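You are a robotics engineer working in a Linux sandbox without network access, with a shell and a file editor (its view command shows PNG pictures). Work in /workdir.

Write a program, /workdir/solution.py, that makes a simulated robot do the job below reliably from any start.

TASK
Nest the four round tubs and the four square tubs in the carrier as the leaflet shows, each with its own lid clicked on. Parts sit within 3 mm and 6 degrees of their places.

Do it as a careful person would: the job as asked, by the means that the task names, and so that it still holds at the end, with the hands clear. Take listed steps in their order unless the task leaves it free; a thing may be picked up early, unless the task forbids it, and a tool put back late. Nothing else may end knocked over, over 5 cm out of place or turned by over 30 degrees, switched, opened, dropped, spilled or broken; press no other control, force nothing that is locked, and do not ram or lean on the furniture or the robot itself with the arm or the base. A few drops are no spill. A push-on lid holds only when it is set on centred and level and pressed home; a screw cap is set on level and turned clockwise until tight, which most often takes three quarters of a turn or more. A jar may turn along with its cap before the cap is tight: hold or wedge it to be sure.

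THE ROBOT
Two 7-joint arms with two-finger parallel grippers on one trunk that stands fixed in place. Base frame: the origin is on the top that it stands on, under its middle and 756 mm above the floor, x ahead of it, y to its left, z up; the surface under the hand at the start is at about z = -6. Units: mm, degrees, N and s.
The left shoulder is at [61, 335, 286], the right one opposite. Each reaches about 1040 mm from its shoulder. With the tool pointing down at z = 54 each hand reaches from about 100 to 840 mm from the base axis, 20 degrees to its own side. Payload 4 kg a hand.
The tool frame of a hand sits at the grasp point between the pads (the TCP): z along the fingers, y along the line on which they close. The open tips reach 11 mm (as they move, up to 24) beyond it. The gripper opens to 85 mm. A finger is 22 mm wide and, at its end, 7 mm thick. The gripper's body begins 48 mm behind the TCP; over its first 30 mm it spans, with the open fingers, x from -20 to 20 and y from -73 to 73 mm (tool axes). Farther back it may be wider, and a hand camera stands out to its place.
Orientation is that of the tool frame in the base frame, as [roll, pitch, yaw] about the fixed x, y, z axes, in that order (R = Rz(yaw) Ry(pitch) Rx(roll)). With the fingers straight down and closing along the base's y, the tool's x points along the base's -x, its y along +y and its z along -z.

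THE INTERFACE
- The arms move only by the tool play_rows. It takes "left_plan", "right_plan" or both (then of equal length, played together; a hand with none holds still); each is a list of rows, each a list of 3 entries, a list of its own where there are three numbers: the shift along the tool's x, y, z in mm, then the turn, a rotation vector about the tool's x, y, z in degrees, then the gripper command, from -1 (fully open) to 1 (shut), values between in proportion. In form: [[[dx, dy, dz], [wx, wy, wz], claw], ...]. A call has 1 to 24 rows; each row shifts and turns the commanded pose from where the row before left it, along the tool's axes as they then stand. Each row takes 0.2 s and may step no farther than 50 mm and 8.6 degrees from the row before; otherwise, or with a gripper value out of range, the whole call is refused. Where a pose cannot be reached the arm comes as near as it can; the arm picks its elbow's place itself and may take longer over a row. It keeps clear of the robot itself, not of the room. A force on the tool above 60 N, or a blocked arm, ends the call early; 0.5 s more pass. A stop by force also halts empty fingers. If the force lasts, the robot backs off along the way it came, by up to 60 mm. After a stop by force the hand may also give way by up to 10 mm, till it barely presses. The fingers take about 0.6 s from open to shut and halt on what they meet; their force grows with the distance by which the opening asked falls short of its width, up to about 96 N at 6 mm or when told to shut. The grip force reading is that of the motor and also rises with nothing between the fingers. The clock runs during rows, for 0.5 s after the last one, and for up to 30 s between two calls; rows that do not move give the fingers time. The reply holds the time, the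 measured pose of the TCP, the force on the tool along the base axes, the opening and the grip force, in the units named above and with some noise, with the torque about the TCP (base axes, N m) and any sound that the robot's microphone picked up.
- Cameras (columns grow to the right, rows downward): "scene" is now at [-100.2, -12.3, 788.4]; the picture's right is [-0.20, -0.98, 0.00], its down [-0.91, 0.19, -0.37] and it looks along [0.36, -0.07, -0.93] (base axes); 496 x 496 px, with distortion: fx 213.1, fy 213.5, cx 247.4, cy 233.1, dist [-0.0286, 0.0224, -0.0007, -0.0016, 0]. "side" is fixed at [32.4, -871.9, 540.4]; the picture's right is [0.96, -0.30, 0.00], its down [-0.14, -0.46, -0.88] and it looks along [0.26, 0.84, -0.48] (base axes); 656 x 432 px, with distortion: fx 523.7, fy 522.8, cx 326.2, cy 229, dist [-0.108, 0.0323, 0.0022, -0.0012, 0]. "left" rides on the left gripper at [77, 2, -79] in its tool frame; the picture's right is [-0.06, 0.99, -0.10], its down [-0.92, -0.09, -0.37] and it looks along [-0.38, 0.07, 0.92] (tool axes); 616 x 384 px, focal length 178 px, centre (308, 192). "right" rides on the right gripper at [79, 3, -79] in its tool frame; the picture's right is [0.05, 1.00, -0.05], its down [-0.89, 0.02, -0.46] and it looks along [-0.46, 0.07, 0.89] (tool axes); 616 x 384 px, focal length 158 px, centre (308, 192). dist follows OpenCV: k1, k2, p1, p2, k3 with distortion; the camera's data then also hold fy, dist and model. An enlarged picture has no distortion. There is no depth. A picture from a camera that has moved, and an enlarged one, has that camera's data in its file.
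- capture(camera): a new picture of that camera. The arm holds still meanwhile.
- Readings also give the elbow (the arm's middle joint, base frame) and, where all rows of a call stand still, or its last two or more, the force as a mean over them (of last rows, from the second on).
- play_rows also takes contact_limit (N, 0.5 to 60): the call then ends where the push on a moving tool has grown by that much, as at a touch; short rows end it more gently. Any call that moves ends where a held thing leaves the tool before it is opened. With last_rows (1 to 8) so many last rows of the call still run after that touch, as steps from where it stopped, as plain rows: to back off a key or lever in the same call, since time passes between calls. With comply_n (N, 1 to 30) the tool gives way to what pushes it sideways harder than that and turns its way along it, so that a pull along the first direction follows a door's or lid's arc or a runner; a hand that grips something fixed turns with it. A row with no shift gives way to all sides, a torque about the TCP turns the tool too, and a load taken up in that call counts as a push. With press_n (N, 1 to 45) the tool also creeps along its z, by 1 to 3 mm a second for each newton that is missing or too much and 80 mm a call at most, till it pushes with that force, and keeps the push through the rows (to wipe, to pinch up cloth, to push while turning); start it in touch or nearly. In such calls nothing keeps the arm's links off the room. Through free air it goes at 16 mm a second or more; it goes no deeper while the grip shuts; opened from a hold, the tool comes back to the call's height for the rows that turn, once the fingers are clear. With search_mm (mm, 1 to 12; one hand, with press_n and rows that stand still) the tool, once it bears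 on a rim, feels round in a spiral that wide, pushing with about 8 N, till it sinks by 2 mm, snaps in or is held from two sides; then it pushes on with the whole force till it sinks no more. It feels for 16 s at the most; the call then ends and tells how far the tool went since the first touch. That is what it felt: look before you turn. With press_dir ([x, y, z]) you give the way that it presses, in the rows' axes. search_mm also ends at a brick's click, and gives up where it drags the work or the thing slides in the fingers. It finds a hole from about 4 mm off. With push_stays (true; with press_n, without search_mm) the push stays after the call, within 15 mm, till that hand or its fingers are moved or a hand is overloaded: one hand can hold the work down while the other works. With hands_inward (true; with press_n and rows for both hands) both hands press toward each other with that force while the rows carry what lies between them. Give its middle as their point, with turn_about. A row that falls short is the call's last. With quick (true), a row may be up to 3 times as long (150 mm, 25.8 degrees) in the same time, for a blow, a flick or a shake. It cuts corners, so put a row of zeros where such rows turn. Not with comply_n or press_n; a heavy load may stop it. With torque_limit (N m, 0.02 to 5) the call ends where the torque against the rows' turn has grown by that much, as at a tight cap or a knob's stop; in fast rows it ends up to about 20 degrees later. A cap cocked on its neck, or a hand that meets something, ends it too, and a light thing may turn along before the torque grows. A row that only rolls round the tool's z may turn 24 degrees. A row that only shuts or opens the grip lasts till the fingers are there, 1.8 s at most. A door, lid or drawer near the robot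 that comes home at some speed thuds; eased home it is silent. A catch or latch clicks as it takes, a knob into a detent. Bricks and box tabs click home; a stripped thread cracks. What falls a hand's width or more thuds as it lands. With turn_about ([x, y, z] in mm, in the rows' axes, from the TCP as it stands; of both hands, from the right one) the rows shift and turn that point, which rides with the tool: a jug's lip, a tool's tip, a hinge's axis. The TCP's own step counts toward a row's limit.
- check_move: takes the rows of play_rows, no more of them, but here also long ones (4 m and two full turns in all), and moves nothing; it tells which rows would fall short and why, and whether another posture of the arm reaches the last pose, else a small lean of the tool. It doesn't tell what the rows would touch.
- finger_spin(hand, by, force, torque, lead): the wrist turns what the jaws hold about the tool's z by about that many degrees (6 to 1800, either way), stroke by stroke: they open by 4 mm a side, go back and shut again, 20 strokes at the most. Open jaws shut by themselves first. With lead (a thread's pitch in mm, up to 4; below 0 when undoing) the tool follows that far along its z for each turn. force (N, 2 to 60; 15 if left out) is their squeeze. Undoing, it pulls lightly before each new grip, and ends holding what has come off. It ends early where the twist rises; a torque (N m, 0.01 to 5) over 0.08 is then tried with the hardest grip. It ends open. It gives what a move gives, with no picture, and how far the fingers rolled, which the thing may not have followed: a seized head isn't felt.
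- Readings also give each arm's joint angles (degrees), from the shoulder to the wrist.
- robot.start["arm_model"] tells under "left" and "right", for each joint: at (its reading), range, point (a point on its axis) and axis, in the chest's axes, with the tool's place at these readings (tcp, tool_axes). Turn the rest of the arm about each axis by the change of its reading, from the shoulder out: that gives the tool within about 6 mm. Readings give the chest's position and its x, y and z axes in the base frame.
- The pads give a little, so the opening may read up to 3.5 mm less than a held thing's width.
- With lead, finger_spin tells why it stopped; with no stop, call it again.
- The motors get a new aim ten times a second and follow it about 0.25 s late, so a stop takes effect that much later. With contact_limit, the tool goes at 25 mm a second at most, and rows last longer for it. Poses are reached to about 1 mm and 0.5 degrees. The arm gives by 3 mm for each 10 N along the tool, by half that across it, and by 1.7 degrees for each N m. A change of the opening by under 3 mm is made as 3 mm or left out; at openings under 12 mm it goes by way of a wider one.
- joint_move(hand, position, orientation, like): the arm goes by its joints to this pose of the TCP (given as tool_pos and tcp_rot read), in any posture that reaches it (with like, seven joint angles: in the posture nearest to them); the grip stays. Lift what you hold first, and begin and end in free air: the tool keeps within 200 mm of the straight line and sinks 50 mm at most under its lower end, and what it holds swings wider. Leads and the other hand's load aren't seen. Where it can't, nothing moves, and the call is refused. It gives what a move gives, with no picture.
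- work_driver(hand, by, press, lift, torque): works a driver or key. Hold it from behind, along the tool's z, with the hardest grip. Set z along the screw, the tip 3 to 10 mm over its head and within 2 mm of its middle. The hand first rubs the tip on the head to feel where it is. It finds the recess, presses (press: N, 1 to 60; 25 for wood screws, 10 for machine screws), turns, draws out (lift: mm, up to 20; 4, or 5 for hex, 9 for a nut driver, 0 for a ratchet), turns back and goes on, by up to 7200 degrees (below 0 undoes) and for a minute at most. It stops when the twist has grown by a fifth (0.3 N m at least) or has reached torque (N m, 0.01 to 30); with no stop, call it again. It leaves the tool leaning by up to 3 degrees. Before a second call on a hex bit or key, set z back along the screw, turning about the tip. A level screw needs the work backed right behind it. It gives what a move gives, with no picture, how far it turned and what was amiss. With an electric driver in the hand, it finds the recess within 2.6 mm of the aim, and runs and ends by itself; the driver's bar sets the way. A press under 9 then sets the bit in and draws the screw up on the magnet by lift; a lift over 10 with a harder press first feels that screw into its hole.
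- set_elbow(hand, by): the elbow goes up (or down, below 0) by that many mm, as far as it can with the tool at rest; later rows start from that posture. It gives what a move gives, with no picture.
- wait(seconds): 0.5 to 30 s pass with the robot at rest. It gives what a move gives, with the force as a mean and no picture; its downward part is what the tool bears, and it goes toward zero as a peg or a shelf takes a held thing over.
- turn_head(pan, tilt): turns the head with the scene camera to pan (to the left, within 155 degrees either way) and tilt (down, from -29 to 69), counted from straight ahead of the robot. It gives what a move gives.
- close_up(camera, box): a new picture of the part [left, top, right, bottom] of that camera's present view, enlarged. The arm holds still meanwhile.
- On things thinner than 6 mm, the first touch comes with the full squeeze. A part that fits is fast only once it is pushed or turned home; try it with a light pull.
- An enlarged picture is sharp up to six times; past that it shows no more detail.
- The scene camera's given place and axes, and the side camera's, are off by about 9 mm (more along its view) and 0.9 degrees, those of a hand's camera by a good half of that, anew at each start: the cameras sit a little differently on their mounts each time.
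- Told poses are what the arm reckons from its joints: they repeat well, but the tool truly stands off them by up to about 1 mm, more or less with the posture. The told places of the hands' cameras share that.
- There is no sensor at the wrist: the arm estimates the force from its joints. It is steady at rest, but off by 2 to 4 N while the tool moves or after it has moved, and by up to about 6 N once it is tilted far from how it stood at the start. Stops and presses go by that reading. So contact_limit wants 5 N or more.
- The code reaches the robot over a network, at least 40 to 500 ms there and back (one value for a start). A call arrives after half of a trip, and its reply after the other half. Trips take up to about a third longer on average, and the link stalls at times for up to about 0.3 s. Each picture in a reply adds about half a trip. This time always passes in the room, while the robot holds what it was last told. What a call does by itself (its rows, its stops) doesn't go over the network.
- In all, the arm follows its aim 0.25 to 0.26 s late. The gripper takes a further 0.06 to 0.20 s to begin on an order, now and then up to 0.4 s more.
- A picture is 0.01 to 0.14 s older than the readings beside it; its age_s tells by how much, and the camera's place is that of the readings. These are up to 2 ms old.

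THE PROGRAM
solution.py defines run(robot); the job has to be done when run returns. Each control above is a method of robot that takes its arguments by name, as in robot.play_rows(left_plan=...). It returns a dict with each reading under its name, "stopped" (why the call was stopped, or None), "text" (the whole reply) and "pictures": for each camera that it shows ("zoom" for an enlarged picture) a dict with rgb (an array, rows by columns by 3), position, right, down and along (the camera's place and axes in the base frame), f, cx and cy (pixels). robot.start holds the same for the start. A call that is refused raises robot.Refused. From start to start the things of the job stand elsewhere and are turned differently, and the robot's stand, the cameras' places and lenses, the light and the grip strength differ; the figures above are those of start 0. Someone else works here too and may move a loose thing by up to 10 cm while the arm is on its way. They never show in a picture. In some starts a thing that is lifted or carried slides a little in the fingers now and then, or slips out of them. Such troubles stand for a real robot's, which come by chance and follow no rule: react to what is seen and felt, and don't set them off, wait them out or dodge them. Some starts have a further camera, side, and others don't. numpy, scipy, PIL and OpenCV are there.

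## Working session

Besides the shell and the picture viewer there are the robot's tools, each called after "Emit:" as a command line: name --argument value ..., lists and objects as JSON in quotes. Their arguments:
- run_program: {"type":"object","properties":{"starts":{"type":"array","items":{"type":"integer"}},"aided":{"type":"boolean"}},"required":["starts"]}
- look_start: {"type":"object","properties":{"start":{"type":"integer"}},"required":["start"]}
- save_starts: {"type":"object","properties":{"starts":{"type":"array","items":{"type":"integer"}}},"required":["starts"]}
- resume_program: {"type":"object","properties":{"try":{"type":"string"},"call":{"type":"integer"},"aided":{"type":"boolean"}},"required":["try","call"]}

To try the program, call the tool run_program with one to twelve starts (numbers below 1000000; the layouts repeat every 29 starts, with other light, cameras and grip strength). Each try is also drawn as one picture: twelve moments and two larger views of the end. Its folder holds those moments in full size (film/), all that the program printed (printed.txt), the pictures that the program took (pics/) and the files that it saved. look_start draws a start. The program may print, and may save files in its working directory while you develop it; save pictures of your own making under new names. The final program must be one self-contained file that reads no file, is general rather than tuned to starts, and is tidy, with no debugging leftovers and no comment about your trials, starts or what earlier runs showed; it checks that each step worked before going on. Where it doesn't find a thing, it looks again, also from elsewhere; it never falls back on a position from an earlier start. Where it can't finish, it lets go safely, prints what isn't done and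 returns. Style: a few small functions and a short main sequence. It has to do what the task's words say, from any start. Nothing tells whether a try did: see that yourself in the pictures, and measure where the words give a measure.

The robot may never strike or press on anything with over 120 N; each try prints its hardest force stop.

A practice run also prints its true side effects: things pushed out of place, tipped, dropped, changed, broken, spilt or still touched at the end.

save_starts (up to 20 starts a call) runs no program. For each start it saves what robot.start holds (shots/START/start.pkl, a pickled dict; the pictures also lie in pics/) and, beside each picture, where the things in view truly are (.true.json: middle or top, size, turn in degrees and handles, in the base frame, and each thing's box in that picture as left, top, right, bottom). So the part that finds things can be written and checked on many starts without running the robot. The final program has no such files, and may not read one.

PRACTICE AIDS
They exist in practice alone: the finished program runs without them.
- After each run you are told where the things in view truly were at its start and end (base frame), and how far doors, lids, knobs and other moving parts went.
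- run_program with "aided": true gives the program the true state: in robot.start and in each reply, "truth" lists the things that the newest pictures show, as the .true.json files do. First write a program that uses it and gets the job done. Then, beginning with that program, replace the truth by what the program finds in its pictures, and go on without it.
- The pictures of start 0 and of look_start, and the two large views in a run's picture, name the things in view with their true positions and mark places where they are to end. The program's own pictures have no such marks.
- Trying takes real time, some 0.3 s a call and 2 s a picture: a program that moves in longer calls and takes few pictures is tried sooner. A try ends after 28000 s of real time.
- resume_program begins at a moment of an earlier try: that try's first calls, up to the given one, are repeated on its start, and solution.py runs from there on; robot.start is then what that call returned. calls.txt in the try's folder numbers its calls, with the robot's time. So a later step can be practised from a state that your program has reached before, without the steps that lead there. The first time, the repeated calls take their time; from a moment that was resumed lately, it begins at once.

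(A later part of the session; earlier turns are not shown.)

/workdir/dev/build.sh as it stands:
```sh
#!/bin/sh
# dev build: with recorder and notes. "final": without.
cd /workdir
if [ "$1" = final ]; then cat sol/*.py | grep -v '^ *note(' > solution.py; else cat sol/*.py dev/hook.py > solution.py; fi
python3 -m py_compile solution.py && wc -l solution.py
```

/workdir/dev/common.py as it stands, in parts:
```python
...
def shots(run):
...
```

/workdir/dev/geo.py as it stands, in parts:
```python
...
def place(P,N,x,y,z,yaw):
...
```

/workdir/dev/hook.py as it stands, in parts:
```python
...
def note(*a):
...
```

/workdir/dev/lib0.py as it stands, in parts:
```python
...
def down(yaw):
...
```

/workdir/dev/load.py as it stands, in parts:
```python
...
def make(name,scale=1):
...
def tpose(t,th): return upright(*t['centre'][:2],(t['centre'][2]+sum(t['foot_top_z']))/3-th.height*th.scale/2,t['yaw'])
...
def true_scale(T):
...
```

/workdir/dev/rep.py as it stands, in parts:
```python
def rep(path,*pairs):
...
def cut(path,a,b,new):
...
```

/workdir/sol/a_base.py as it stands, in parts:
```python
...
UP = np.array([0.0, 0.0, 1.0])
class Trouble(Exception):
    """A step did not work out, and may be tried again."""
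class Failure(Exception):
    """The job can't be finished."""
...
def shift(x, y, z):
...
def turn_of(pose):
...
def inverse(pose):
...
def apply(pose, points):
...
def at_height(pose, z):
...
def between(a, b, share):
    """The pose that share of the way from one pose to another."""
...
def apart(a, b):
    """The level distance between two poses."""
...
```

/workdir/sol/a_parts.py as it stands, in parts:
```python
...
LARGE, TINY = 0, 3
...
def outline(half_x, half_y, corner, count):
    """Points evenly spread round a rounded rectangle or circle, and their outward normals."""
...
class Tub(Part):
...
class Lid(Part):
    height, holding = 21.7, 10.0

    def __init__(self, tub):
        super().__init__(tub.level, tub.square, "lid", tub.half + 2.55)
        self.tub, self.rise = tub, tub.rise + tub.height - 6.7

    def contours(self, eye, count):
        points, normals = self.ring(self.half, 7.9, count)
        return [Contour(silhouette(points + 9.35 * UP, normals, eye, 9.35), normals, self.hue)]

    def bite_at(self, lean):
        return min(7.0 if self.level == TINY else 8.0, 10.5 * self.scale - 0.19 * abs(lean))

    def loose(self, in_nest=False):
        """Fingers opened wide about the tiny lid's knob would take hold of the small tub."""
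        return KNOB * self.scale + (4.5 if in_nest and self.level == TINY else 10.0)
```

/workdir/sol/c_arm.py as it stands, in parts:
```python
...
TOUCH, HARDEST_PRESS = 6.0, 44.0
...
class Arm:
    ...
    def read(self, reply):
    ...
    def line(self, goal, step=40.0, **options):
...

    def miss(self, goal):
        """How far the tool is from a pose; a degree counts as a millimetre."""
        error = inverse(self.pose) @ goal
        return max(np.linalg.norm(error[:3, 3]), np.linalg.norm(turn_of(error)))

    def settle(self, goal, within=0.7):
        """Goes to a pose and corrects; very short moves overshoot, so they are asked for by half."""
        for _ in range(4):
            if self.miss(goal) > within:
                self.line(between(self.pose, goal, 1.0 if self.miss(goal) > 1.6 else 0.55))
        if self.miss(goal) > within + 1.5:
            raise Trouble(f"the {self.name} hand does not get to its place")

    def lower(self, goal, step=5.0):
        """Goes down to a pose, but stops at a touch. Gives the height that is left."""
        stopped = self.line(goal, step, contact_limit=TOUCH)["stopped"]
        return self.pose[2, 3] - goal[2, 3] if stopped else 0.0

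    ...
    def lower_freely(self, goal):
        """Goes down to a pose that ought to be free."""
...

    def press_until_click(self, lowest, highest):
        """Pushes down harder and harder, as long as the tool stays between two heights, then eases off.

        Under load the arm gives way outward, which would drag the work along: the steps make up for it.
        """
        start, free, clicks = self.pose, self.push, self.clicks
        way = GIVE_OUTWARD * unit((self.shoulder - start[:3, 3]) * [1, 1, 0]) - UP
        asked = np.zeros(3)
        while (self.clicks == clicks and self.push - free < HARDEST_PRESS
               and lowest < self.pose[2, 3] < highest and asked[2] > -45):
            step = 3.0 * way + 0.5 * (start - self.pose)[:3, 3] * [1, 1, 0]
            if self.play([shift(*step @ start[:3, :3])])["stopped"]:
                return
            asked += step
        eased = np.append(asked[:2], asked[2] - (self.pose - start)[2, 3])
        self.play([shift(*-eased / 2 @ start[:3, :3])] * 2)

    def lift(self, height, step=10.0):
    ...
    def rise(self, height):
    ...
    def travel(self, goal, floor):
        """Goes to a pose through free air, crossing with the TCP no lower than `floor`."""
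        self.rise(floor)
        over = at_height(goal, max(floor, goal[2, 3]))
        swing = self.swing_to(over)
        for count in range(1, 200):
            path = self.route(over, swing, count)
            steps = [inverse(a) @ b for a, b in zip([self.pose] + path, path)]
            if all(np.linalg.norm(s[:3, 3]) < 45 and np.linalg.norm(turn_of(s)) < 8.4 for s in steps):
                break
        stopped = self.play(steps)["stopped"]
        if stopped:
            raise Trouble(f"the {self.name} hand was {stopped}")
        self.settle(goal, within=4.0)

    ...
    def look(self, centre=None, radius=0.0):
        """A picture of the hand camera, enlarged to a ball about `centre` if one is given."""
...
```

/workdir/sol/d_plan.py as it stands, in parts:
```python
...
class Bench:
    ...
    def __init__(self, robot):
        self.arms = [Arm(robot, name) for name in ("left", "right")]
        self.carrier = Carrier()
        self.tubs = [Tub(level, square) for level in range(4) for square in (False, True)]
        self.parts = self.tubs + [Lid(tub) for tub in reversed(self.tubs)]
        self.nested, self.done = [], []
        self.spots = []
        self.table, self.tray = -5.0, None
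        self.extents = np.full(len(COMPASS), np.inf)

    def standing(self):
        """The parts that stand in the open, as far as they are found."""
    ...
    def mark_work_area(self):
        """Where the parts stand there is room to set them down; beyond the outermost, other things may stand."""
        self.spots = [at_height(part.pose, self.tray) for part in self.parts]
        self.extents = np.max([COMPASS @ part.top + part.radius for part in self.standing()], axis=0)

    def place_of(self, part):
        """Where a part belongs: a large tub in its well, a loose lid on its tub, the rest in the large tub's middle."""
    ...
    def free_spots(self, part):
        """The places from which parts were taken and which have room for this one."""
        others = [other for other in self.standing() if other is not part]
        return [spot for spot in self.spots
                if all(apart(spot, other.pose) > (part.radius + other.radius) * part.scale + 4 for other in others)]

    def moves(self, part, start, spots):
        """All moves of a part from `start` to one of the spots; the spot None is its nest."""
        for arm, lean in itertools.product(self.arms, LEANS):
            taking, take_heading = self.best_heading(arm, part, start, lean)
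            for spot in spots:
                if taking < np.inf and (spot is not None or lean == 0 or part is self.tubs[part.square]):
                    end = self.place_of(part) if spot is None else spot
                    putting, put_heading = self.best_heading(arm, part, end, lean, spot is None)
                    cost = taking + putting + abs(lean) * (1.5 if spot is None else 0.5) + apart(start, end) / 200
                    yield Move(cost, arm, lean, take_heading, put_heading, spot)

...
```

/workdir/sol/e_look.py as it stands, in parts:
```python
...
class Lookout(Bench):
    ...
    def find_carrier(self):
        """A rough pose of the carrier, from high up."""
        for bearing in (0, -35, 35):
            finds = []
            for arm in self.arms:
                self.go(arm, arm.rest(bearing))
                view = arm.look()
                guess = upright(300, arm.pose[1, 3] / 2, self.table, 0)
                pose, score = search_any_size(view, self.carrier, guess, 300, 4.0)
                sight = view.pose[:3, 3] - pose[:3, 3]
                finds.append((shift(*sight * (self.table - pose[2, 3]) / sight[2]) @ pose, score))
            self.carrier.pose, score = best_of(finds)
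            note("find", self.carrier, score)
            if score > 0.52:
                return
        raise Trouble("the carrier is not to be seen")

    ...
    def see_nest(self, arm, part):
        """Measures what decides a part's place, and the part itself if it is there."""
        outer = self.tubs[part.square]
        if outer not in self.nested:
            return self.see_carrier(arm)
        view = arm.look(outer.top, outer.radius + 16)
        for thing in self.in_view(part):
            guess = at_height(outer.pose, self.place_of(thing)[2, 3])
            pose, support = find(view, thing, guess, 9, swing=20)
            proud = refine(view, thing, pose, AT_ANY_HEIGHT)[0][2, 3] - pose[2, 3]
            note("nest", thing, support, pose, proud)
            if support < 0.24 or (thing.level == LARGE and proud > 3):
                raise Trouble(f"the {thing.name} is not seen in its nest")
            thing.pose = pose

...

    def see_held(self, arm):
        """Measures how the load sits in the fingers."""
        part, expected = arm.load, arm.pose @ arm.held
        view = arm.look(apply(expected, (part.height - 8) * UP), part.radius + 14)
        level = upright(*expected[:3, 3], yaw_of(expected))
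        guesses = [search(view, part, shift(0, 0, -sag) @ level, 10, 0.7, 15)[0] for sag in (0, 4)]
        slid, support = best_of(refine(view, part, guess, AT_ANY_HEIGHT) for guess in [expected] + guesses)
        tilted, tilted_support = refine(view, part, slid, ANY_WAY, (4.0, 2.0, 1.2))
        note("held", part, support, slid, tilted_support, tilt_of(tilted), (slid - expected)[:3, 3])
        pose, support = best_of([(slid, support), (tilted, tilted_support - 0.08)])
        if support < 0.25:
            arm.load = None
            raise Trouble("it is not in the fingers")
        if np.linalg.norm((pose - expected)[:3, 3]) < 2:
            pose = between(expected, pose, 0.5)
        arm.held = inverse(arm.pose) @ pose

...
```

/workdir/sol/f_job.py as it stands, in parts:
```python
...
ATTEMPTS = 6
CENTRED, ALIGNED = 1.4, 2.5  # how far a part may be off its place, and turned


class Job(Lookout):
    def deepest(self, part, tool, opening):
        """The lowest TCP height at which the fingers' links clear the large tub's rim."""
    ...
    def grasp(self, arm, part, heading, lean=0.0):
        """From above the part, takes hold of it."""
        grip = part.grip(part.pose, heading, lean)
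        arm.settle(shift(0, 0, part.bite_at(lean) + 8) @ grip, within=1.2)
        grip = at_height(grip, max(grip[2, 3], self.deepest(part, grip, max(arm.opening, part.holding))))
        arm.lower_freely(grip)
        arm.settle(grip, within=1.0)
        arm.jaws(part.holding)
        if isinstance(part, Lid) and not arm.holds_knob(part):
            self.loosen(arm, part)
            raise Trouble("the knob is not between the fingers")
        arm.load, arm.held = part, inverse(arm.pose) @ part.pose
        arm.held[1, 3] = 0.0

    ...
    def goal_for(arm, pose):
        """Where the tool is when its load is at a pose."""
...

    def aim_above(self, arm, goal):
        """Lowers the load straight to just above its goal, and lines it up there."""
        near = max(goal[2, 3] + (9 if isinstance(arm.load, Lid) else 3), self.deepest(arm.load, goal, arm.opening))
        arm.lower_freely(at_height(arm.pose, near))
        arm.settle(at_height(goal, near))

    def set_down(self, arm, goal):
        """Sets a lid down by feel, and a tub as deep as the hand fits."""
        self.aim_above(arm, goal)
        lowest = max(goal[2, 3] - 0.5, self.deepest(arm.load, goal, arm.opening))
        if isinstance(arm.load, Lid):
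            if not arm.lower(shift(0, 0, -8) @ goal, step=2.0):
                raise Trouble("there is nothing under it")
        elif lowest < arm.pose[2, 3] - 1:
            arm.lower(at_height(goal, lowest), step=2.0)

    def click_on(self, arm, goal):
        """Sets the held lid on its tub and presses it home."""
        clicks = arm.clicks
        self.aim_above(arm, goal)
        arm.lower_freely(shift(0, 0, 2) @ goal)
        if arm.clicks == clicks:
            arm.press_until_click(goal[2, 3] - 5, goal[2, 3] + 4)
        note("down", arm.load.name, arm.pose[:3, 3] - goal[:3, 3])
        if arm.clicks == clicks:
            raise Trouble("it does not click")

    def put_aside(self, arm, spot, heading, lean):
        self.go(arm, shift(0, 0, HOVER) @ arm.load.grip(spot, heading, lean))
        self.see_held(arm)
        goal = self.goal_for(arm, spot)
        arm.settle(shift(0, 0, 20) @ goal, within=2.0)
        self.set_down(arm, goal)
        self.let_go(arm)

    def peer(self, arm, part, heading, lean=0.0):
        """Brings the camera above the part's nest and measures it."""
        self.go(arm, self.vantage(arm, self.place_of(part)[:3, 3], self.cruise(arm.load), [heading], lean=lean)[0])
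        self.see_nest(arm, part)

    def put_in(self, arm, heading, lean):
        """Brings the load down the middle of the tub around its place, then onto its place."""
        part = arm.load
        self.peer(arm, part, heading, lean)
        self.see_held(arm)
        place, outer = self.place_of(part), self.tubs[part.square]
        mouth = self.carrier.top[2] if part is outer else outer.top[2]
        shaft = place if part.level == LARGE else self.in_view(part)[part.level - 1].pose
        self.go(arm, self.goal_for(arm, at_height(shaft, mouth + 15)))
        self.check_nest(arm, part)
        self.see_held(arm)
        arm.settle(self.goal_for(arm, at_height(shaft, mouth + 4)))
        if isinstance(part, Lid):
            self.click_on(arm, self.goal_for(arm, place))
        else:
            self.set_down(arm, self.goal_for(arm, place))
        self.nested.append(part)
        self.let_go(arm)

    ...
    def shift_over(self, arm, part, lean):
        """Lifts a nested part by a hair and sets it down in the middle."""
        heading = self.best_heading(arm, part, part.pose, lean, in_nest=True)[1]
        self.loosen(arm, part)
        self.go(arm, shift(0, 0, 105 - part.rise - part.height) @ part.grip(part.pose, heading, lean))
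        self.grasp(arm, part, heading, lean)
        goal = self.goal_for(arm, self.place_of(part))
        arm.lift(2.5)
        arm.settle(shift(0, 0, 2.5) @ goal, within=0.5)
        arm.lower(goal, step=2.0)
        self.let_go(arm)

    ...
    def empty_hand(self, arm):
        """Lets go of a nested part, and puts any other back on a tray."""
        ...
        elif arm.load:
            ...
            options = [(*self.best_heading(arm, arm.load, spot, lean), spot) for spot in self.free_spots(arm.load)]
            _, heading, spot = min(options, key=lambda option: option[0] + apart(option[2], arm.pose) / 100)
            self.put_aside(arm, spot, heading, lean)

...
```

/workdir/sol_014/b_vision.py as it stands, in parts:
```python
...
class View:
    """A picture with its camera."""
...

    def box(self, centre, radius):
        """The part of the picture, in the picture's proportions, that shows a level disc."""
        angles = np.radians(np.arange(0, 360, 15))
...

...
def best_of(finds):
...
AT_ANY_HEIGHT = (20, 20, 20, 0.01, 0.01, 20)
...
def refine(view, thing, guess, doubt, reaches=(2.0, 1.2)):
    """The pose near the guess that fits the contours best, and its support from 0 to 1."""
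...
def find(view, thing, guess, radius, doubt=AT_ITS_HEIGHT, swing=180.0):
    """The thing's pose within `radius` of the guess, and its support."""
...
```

Emit:
run_program --starts '[4,8]' --aided true

```text
start 4: the program crashed; ended at 322 s after 273 calls; force stops 2, the hardest at 62 N; side effects: oats is still touched; picture: runs/016_start4/film.png
truly, at the start (base frame, mm): tub carrier middle [265.0, 275.0, 2.0], turned -114.0 degrees; tiny round tub middle [305.0, 664.0, 23.0], turned -111.0 degrees; small round tub middle [182.0, 470.0, 32.0], turned -34.0 degrees; medium round tub middle [268.0, 468.0, 41.0], turned -166.0 degrees; large round tub middle [376.0, 468.0, 50.0], turned -28.0 degrees; tiny square tub middle [142.0, -100.0, 23.0], turned 39.0 degrees; small square tub middle [187.0, 73.0, 32.0], turned 47.0 degrees; medium square tub middle [276.0, 44.0, 41.0], turned 157.0 degrees; large square tub middle [385.0, 31.0, 50.0], turned 9.0 degrees; tiny round lid middle [279.0, -133.0, 21.0], turned -75.0 degrees; small round lid middle [160.0, 587.0, 21.0], turned -132.0 degrees; medium round lid middle [259.0, -38.0, 21.0], turned 72.0 degrees; large round lid middle [371.0, 606.0, 21.0], turned 141.0 degrees; tiny square lid middle [211.0, 658.0, 21.0], turned -141.0 degrees; small square lid middle [157.0, -14.0, 21.0], turned 76.0 degrees; medium square lid middle [279.0, 579.0, 21.0], turned 115.0 degrees
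truly, at the end (base frame, mm): tub carrier middle [265.0, 275.0, 2.0], turned -114.0 degrees; tiny round tub middle [305.0, 664.0, 23.0], turned -111.0 degrees; small round tub middle [182.0, 470.0, 32.0], turned -34.0 degrees; medium round tub middle [268.0, 468.0, 41.0], turned -166.0 degrees; large round tub middle [376.0, 468.0, 50.0], turned -28.0 degrees; tiny square tub middle [142.0, -100.0, 23.0], turned 39.0 degrees; small square tub middle [187.0, 73.0, 32.0], turned 47.0 degrees; medium square tub middle [276.0, 44.0, 41.0], turned 157.0 degrees; large square tub middle [385.0, 31.0, 50.0], turned 9.0 degrees; tiny round lid middle [279.0, -133.0, 21.0], turned -75.0 degrees; small round lid middle [160.0, 587.0, 21.0], turned -132.0 degrees; medium round lid middle [259.0, -38.0, 21.0], turned 72.0 degrees; large round lid middle [371.0, 606.0, 21.0], turned 141.0 degrees; tiny square lid middle [211.0, 658.0, 21.0], turned -141.0 degrees; small square lid middle [157.0, -14.0, 21.0], turned 76.0 degrees; medium square lid middle [279.0, 579.0, 21.0], turned 115.0 degrees
! 184 l ['line', 'settle']  passed its limit at 60 N (the readings are from after the stop); the commanded pose is now the measured one']
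! 271 r ['line', 'settle']  passed its limit at 62 N (the readings are from after the stop); the commanded pose is now the measured one']
Traceback (most recent call last):
  File "solution.py", line 1451, in run
    try: _run(_R)
         ~~~~^^^^
  File "solution.py", line 1386, in run
    J.go(arm,up(60))
    ~~~~^^^^^^^^^^^^
  File "solution.py", line 858, in go
    arm.travel(goal, self.cruise(arm.load))
    ~~~~~~~~~~^^^^^^^^^^^^^^^^^^^^^^^^^^^^^
  File "solution.py", line 669, in travel
    self.settle(goal, within=4.0)
    ~~~~~~~~~~~^^^^^^^^^^^^^^^^^^
  File "solution.py", line 590, in settle
    raise Trouble(f"the {self.name} hand does not get to its place")
<run_path>.Trouble: the right hand does not get to its place

END 169.3z15 294.3z-56 145.2z13 363.1z-41 179.7z10 292.0z-26 340.5z7 457.1z-11 241.1z15a33 184.9z13 354.8z-41a-41 163.0z10a-19 255.0z-26a10 341.3z7a-27 433.2z-11a-27
real 301 cpu 1 pics 2
Traceback (most recent call last):
  File "solution.py", line 1451, in run
    try: _run(_R)
         ~~~~^^^^
  File "solution.py", line 1386, in run
    J.go(arm,up(60))
    ~~~~^^^^^^^^^^^^
  File "solution.py", line 858, in go
    arm.travel(goal, self.cruise(arm.load))
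    ~~~~~~~~~~^^^^^^^^^^^^^^^^^^^^^^^^^^^^^
  File "solution.py", line 669, in travel
    self.settle(goal, within=4.0)
    ~~~~~~~~~~~^^^^^^^^^^^^^^^^^^
  File "solution.py", line 590, in settle
    raise Trouble(f"the {self.name} hand does not get to its place")
<run_path>.Trouble: the right hand does not get to its place

start 8: the program ran to its end; ended at 571 s after 513 calls; force stops 0; side effects: none; picture: runs/016_start8/film.png
truly, at the start (base frame, mm): tub carrier middle [329.0, -77.0, 4.0], turned 143.0 degrees; tiny round tub middle [350.0, 329.0, 25.0], turned -149.0 degrees; small round tub middle [278.0, 127.0, 34.0], turned -176.0 degrees; medium round tub middle [348.0, 158.0, 43.0], turned -91.0 degrees; large round tub middle [464.0, 165.0, 52.0], turned -49.0 degrees; tiny square tub middle [256.0, -505.0, 25.0], turned 14.0 degrees; small square tub middle [249.0, -343.0, 34.0], turned 71.0 degrees; medium square tub middle [334.0, -330.0, 43.0], turned 178.0 degrees; large square tub middle [463.0, -353.0, 52.0], turned -97.0 degrees; tiny round lid middle [254.0, 342.0, 23.0], turned 29.0 degrees; small round lid middle [238.0, 242.0, 23.0], turned 2.0 degrees; medium round lid middle [336.0, -440.0, 23.0], turned 142.0 degrees; large round lid middle [445.0, -483.0, 23.0], turned -123.0 degrees; tiny square lid middle [365.0, -531.0, 23.0], turned -159.0 degrees; small square lid middle [232.0, -429.0, 23.0], turned 161.0 degrees; medium square lid middle [346.0, 254.0, 23.0], turned -98.0 degrees
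truly, at the end (base frame, mm): tub carrier middle [329.0, -77.0, 4.0], turned 143.0 degrees; tiny round tub middle [350.0, 329.0, 25.0], turned -149.0 degrees; small round tub middle [278.0, 127.0, 34.0], turned -176.0 degrees; medium round tub middle [348.0, 158.0, 43.0], turned -91.0 degrees; large round tub middle [464.0, 165.0, 52.0], turned -49.0 degrees; tiny square tub middle [256.0, -505.0, 25.0], turned 14.0 degrees; small square tub middle [249.0, -343.0, 34.0], turned 71.0 degrees; medium square tub middle [334.0, -330.0, 43.0], turned 178.0 degrees; large square tub middle [463.0, -353.0, 52.0], turned -97.0 degrees; tiny round lid middle [254.0, 342.0, 23.0], turned 29.0 degrees; small round lid middle [238.0, 242.0, 23.0], turned 2.0 degrees; medium round lid middle [336.0, -440.0, 23.0], turned 142.0 degrees; large round lid middle [445.0, -483.0, 23.0], turned -123.0 degrees; tiny square lid middle [365.0, -531.0, 23.0], turned -159.0 degrees; small square lid middle [232.0, -429.0, 23.0], turned 161.0 degrees; medium square lid middle [346.0, 254.0, 23.0], turned -98.0 degrees
A [0.45 0.42 0.37] p<.4 0.22 max 0.9
hop0 [0.31 0.4  0.33] p<.4 0.39 max 0.9
hop1 [0.33 0.44 0.38] p<.4 0.39 max 1.1
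hop2 [0.17 0.49 0.4 ] p<.4 0.44 max 0.9
B22 [0.59 0.47 0.57] p<.4 0.17 max 1.5
B15 [0.43 0.56 0.44] p<.4 0.11 max 1.3
B9 [0.4  0.57 0.32] p<.4 0.17 max 1.3
B2 [0.29 0.41 0.5 ] p<.4 0.50 max 0.8
xy0 [0.26 0.37 0.38] p<.4 0.61 max 0.9
xy1 [0.3  0.4  0.42] p<.4 0.50 max 1.0
xy2 [0.34 0.26 0.44] p<.4 0.50 max 0.9
half22 [0.42 0.35 0.57] p<.4 0.44 max 1.0
half15 [0.34 0.37 0.29] p<.4 0.44 max 0.9
half9 [0.37 0.29 0.34] p<.4 0.44 max 0.9
half2 [0.33 0.28 0.47] p<.4 0.44 max 0.7
hophalf0 [0.39 0.31 0.49] p<.4 0.56 max 0.9
hophalf1 [0.27 0.32 0.44] p<.4 0.56 max 0.6
hophalf2 [0.25 0.24 0.3 ] p<.4 0.83 max 0.9
END 289.4z15 380.6z-57 268.5z13 332.5z-42 254.5z10 376.2z-26 439.0z7 466.6z-11 355.7z15a30 289.5z13a35 304.5z-42a29 300.7z10a18 388.2z-26a18 461.4z7a-39 492.8z-11a-32
real 522 cpu 1 pics 2
```

```bash
cd /workdir && dev/build.sh
cat > dev/nest_eval.py <<'E'
exec(open('/workdir/dev/load.py').read())
R={}
for run in sorted(glob.glob('/workdir/runs/015_*')):
    S=pickle.load(open(run+'/shots.pkl','rb')); sc=true_scale(S[0]['truth'])
    for q in [q for q in S if 'see_nest' in q['stack'] and 'see_carrier' not in q['stack']][:40]:
        T=q['truth']; part=make(q['part'],sc); q['rgb']=cv2.imdecode(q['png'],1); v=View(q,q['error']); outer=Tub(0,part.square); outer.scale=sc; P=tpose(T[outer.name],outer)
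        if 'lid' in q['part'] and 'centre' in q['stack']: things=[Tub(l,part.square) for l in range(part.level)]+[part]
        else: things=[Tub(l,part.square) for l in range(part.level+1)]
        for th in things:
            th.scale=sc
            if th.name not in T or np.hypot(*(np.array(T[th.name]['centre'][:2])-P[:2,3]))>6: continue
            g=shift(0,0,th.rise*sc)@P; p,s=find(v,th,g,9,swing=20); t=np.array(T[th.name]['centre'][:2])
            p2,s2=best_of(refine(v,th,shift(0,0,dz)@p,AT_ANY_HEIGHT) for dz in (-5,0,5))
            p3,s3=refine(v,th,p,AT_ANY_HEIGHT)
            R.setdefault(th.name,[]).append([np.hypot(*(x[:2,3]-t)) for x in (p,p3,p2)]+[s,s3,s2,p2[2,3]-g[2,3],np.hypot(*(v.pose[:2,3]-t))])
for k,v in sorted(R.items()):
    v=np.array(v); print('%-18s'%k,len(v),'rms',np.sqrt((v[:,:3]**2).mean(0)),'max',v[:,:3].max(0),'sup',v[:,3:6].min(0),'dz %.1f+-%.1f'%(v[:,6].mean(),v[:,6].std()),'off %.0f'%v[:,7].max())
E
timeout 570 python3 dev/nest_eval.py
```

```text
1411 solution.py
large round lid    6 rms [1.17 1.1  1.1 ] max [1.77 1.76 1.76] sup [0.65 0.66 0.66] dz -0.4+-0.5 off 9
large round tub    118 rms [1.06 1.05 1.05] max [1.89 1.94 1.94] sup [0.39 0.41 0.41] dz 0.0+-0.9 off 52
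large square tub   104 rms [1.14 1.12 1.13] max [7.26 7.25 7.25] sup [0.35 0.38 0.38] dz 0.2+-1.0 off 15
medium round lid   9 rms [1.4  1.15 1.15] max [1.92 1.61 1.62] sup [0.37 0.71 0.71] dz -1.3+-0.8 off 9
medium round tub   87 rms [1.07 1.07 1.07] max [2.18 2.06 2.06] sup [0.29 0.53 0.54] dz 0.9+-1.0 off 14
medium square lid  7 rms [0.95 0.77 0.77] max [1.6  1.38 1.38] sup [0.4 0.7 0.7] dz -1.2+-0.5 off 13
medium square tub  77 rms [1.   0.98 0.98] max [2.12 2.14 2.14] sup [0.27 0.43 0.43] dz 1.0+-0.9 off 14
small round lid    6 rms [1.04 0.92 0.92] max [1.78 1.58 1.57] sup [0.48 0.83 0.83] dz -1.7+-0.9 off 10
small round tub    61 rms [0.97 0.97 0.97] max [2.11 2.14 2.14] sup [0.56 0.63 0.63] dz -0.1+-0.8 off 14
small square lid   9 rms [1.24 1.08 1.08] max [1.69 1.54 1.54] sup [0.45 0.8  0.8 ] dz -1.8+-0.9 off 10
small square tub   46 rms [0.8  0.81 0.8 ] max [1.5  1.52 1.52] sup [0.55 0.59 0.6 ] dz 0.1+-0.8 off 14
tiny round lid     12 rms [1.04 0.92 0.92] max [1.83 1.68 1.68] sup [0.48 0.82 0.82] dz -3.0+-1.0 off 10
tiny round tub     29 rms [1.03 0.97 0.99] max [1.96 1.91 2.08] sup [0.29 0.33 0.36] dz 0.5+-5.0 off 15
tiny square lid    11 rms [0.89 0.9  0.89] max [1.53 1.35 1.35] sup [0.44 0.81 0.81] dz -3.0+-0.8 off 15
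tiny square tub    14 rms [1.23 1.37 1.34] max [1.89 2.26 1.92] sup [0.24 0.34 0.37] dz 3.4+-5.6 off 14
```

```bash
cd /workdir && PYTHONPATH=dev python3 - <<'E'
from rep import *
rep('b_vision.py','''    def box(self, centre, radius):
''','''    def slide(self, pose, height, point):
        """The pose at another height that keeps a point of it on the same line of sight."""
        sight = self.pose[:3, 3] - apply(pose, point)
        return shift(*sight * (height - pose[2, 3]) / sight[2]) @ pose

    def box(self, centre, radius):
''')
rep('e_look.py','''                sight = view.pose[:3, 3] - pose[:3, 3]
                finds.append((shift(*sight * (self.table - pose[2, 3]) / sight[2]) @ pose, score))
''','''                finds.append((view.slide(pose, self.table, np.zeros(3)), score))
''')
cut('e_look.py','            pose, support = find(view, thing, guess, 9, swing=20)','    def see_held(','''            pose, support = find(view, thing, guess, 9, AT_ANY_HEIGHT, swing=20)
            proud = pose[2, 3] - guess[2, 3]
            pose = view.slide(pose, guess[2, 3], (thing.height - 8) * UP)
            note("nest", thing, support, pose, proud, "resid", (pose - thing.pose)[:3, 3] @ arm.pose[:3, :2], arm.name)
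            if support < (0.2 if thing.level == TINY else 0.3) or (thing.level == LARGE and proud > 3.5):
                raise Trouble(f"the {thing.name} is not seen in its nest")
            thing.pose = pose

    def check_nest(self, arm, part):
        """A last look past the load, to see that the nest is still there. The widest parts hide too much of it."""
        outer = self.tubs[part.square]
        if part.half < outer.half - 7:
            pose, support = find(arm.look(outer.top, outer.radius + 16), outer, outer.pose, 14, swing=4)
            note("check", outer, support, apart(pose, outer.pose), pose)
            if support < 0.18 or apart(pose, outer.pose) > 4:
                raise Trouble("the nest is not where it was")

''')
rep('a_parts.py','height, holding = 21.7, 10.0','height, holding = 21.7, 7.0')
cut('c_arm.py','    def miss(self, goal):','    def lower(self','''    def miss(self, goal):
        """How far the tool is from a pose. A millimetre of height or a degree counts as half a millimetre."""
        error = inverse(self.pose) @ goal
        return max(apart(self.pose, goal), np.linalg.norm(error[:3, 3]) / 2, np.linalg.norm(turn_of(error)) / 2)

    def settle(self, goal, within=0.4):
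        """Goes to a pose and corrects; very short moves overshoot, so they are asked for by half."""
        for _ in range(7):
            if self.miss(goal) > within:
                self.line(between(self.pose, goal, 1.0 if self.miss(goal) > 1.4 else 0.5))
        if self.miss(goal) > within + 1.5:
            raise Trouble(f"the {self.name} hand does not get to its place")

''')
rep('c_arm.py','''        """Goes to a pose through free air, crossing with the TCP no lower than `floor`."""
        self.rise(floor)
        over = at_height(goal, max(floor, goal[2, 3]))
''','''        """Goes to a pose through free air: up, across with the TCP no lower than `floor`, and down."""
        over = at_height(goal, max(floor, goal[2, 3], self.pose[2, 3]))
        self.rise(over[2, 3])
''','self.settle(goal, within=4.0)','self.settle(goal, within=3.0)')
rep('d_plan.py','''        self.spots = []
''','''        self.spots = {}
''','''        self.spots = [at_height(part.pose, self.tray) for part in self.parts]
''','''        self.spots = {part: at_height(part.pose, self.tray) for part in self.parts}
''')
cut('d_plan.py','        others = [other for other in self.standing() if other is not part]','    def moves(','''        def need(other, owner):
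            return part.scale * (part.half + other.half if owner is part else part.radius + other.radius + 4)

        others = [other for other in self.standing() if other is not part]
        return [spot for owner, spot in self.spots.items()
                if all(apart(spot, other.pose) > need(other, owner) for other in others)]

''')
cut('f_job.py','    def aim_above(','    def put_aside(','''    def set_down(self, arm, goal):
        """Lowers the load as deep as the hand fits, and lines it up a hair above its goal."""
        goal = at_height(goal, max(goal[2, 3] + HAIR, self.deepest(arm.load, goal, arm.opening)))
        arm.lower_freely(at_height(arm.pose, goal[2, 3] + 4))
        arm.lower(goal, step=2.0)
        arm.settle(at_height(goal, max(goal[2, 3], arm.pose[2, 3])))

    def set_on_rim(self, arm, goal):
        """Lowers the held lid over its tub's rim. Where it catches, it is tried a little to each side."""
        arm.lower_freely(at_height(arm.pose, goal[2, 3] + 10))
        for side in [np.zeros(3), *1.1 * outline(1, 1, 1, 5)[1]]:
            arm.settle(shift(*side + 9 * UP) @ goal)
            arm.lower(shift(*side + 2 * UP) @ goal, step=3.0)
            if arm.pose[2, 3] < goal[2, 3] + 3.8:
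                return
            note("caught", arm.pose[:3, 3] - goal[:3, 3])
            arm.lift(4)
        raise Trouble("it does not go over the rim")

    def click_on(self, arm, goal):
        """Sets the held lid on its tub and presses it home. The fingers may slide down the knob in that."""
        clicks = arm.clicks
        self.set_on_rim(arm, goal)
        if arm.clicks == clicks:
            arm.press_until_click(lowest=goal[2, 3] - 9)
        note("down", arm.load.name, arm.pose[:3, 3] - goal[:3, 3])
        if arm.clicks == clicks:
            raise Trouble("it does not click")

    def line_up(self, arm):
        """Lifts a held part that stands in its nest by a hair, and brings it to its place."""
        goal = at_height(self.goal_for(arm, self.place_of(arm.load)), arm.pose[2, 3] + HAIR)
        arm.lift(HAIR + 0.7)
        arm.settle(goal)

''')
rep('f_job.py','''        arm.settle(shift(0, 0, 20) @ goal, within=2.0)
        self.set_down(arm, goal)
''','''        arm.settle(shift(0, 0, 20) @ goal, within=2.0)
        arm.lower_freely(shift(0, 0, 4) @ goal)
        arm.lower(shift(0, 0, -4 if isinstance(arm.load, Lid) else -0.5) @ goal, step=2.0)
''','''        arm.settle(self.goal_for(arm, at_height(shaft, mouth + 4)))
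        if isinstance(part, Lid):
            self.click_on(arm, self.goal_for(arm, place))
        else:
            self.set_down(arm, self.goal_for(arm, place))
        self.nested.append(part)
''','''        arm.settle(self.goal_for(arm, at_height(shaft, mouth + 4)), within=0.7)
        if isinstance(part, Lid):
            self.click_on(arm, self.goal_for(arm, place))
            self.nested.append(part)
            self.line_up(arm)
        else:
            self.set_down(arm, self.goal_for(arm, place))
            self.nested.append(part)
''','''        goal = self.goal_for(arm, self.place_of(part))
        arm.lift(2.5)
        arm.settle(shift(0, 0, 2.5) @ goal, within=0.5)
        arm.lower(goal, step=2.0)
''','''        self.line_up(arm)
''','''        """Lifts a nested part by a hair and sets it down in the middle."""
''','',
'CENTRED, ALIGNED = 1.4, 2.5  # how far a part may be off its place, and turned\n','CENTRED, ALIGNED = 1.1, 2.5  # how far a part may be off its place, and turned\nHAIR = 0.8\n',
'''            _, heading, spot = min(options, key=lambda option: option[0] + apart(option[2], arm.pose) / 100)
''','''            cost, heading, spot = min(options, key=lambda option: option[0] + apart(option[2], arm.pose) / 100,
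                                      default=(np.inf, None, None))
            if cost == np.inf:
                raise Failure(f"there is no room to set the {arm.load.name} down")
''','        arm.settle(grip, within=1.0)\n','        arm.settle(grip, within=0.7)\n')
rep('c_arm.py','''    def press_until_click(self, lowest, highest):
        """Pushes down harder and harder, as long as the tool stays between two heights, then eases off.
''','''    def press_until_click(self, lowest):
        """Pushes down harder and harder, as long as the tool stays above a height, then eases off.
''','''        while (self.clicks == clicks and self.push - free < HARDEST_PRESS
               and lowest < self.pose[2, 3] < highest and asked[2] > -45):
''','''        while self.clicks == clicks and self.push - free < HARDEST_PRESS and self.pose[2, 3] > lowest and asked[2] > -50:
''')
E
dev/build.sh; timeout 500 python3 dev/offline.py 7
```

```text
1429 solution.py
7 l r r l l r l l>r l l>r l l l l r t3
```

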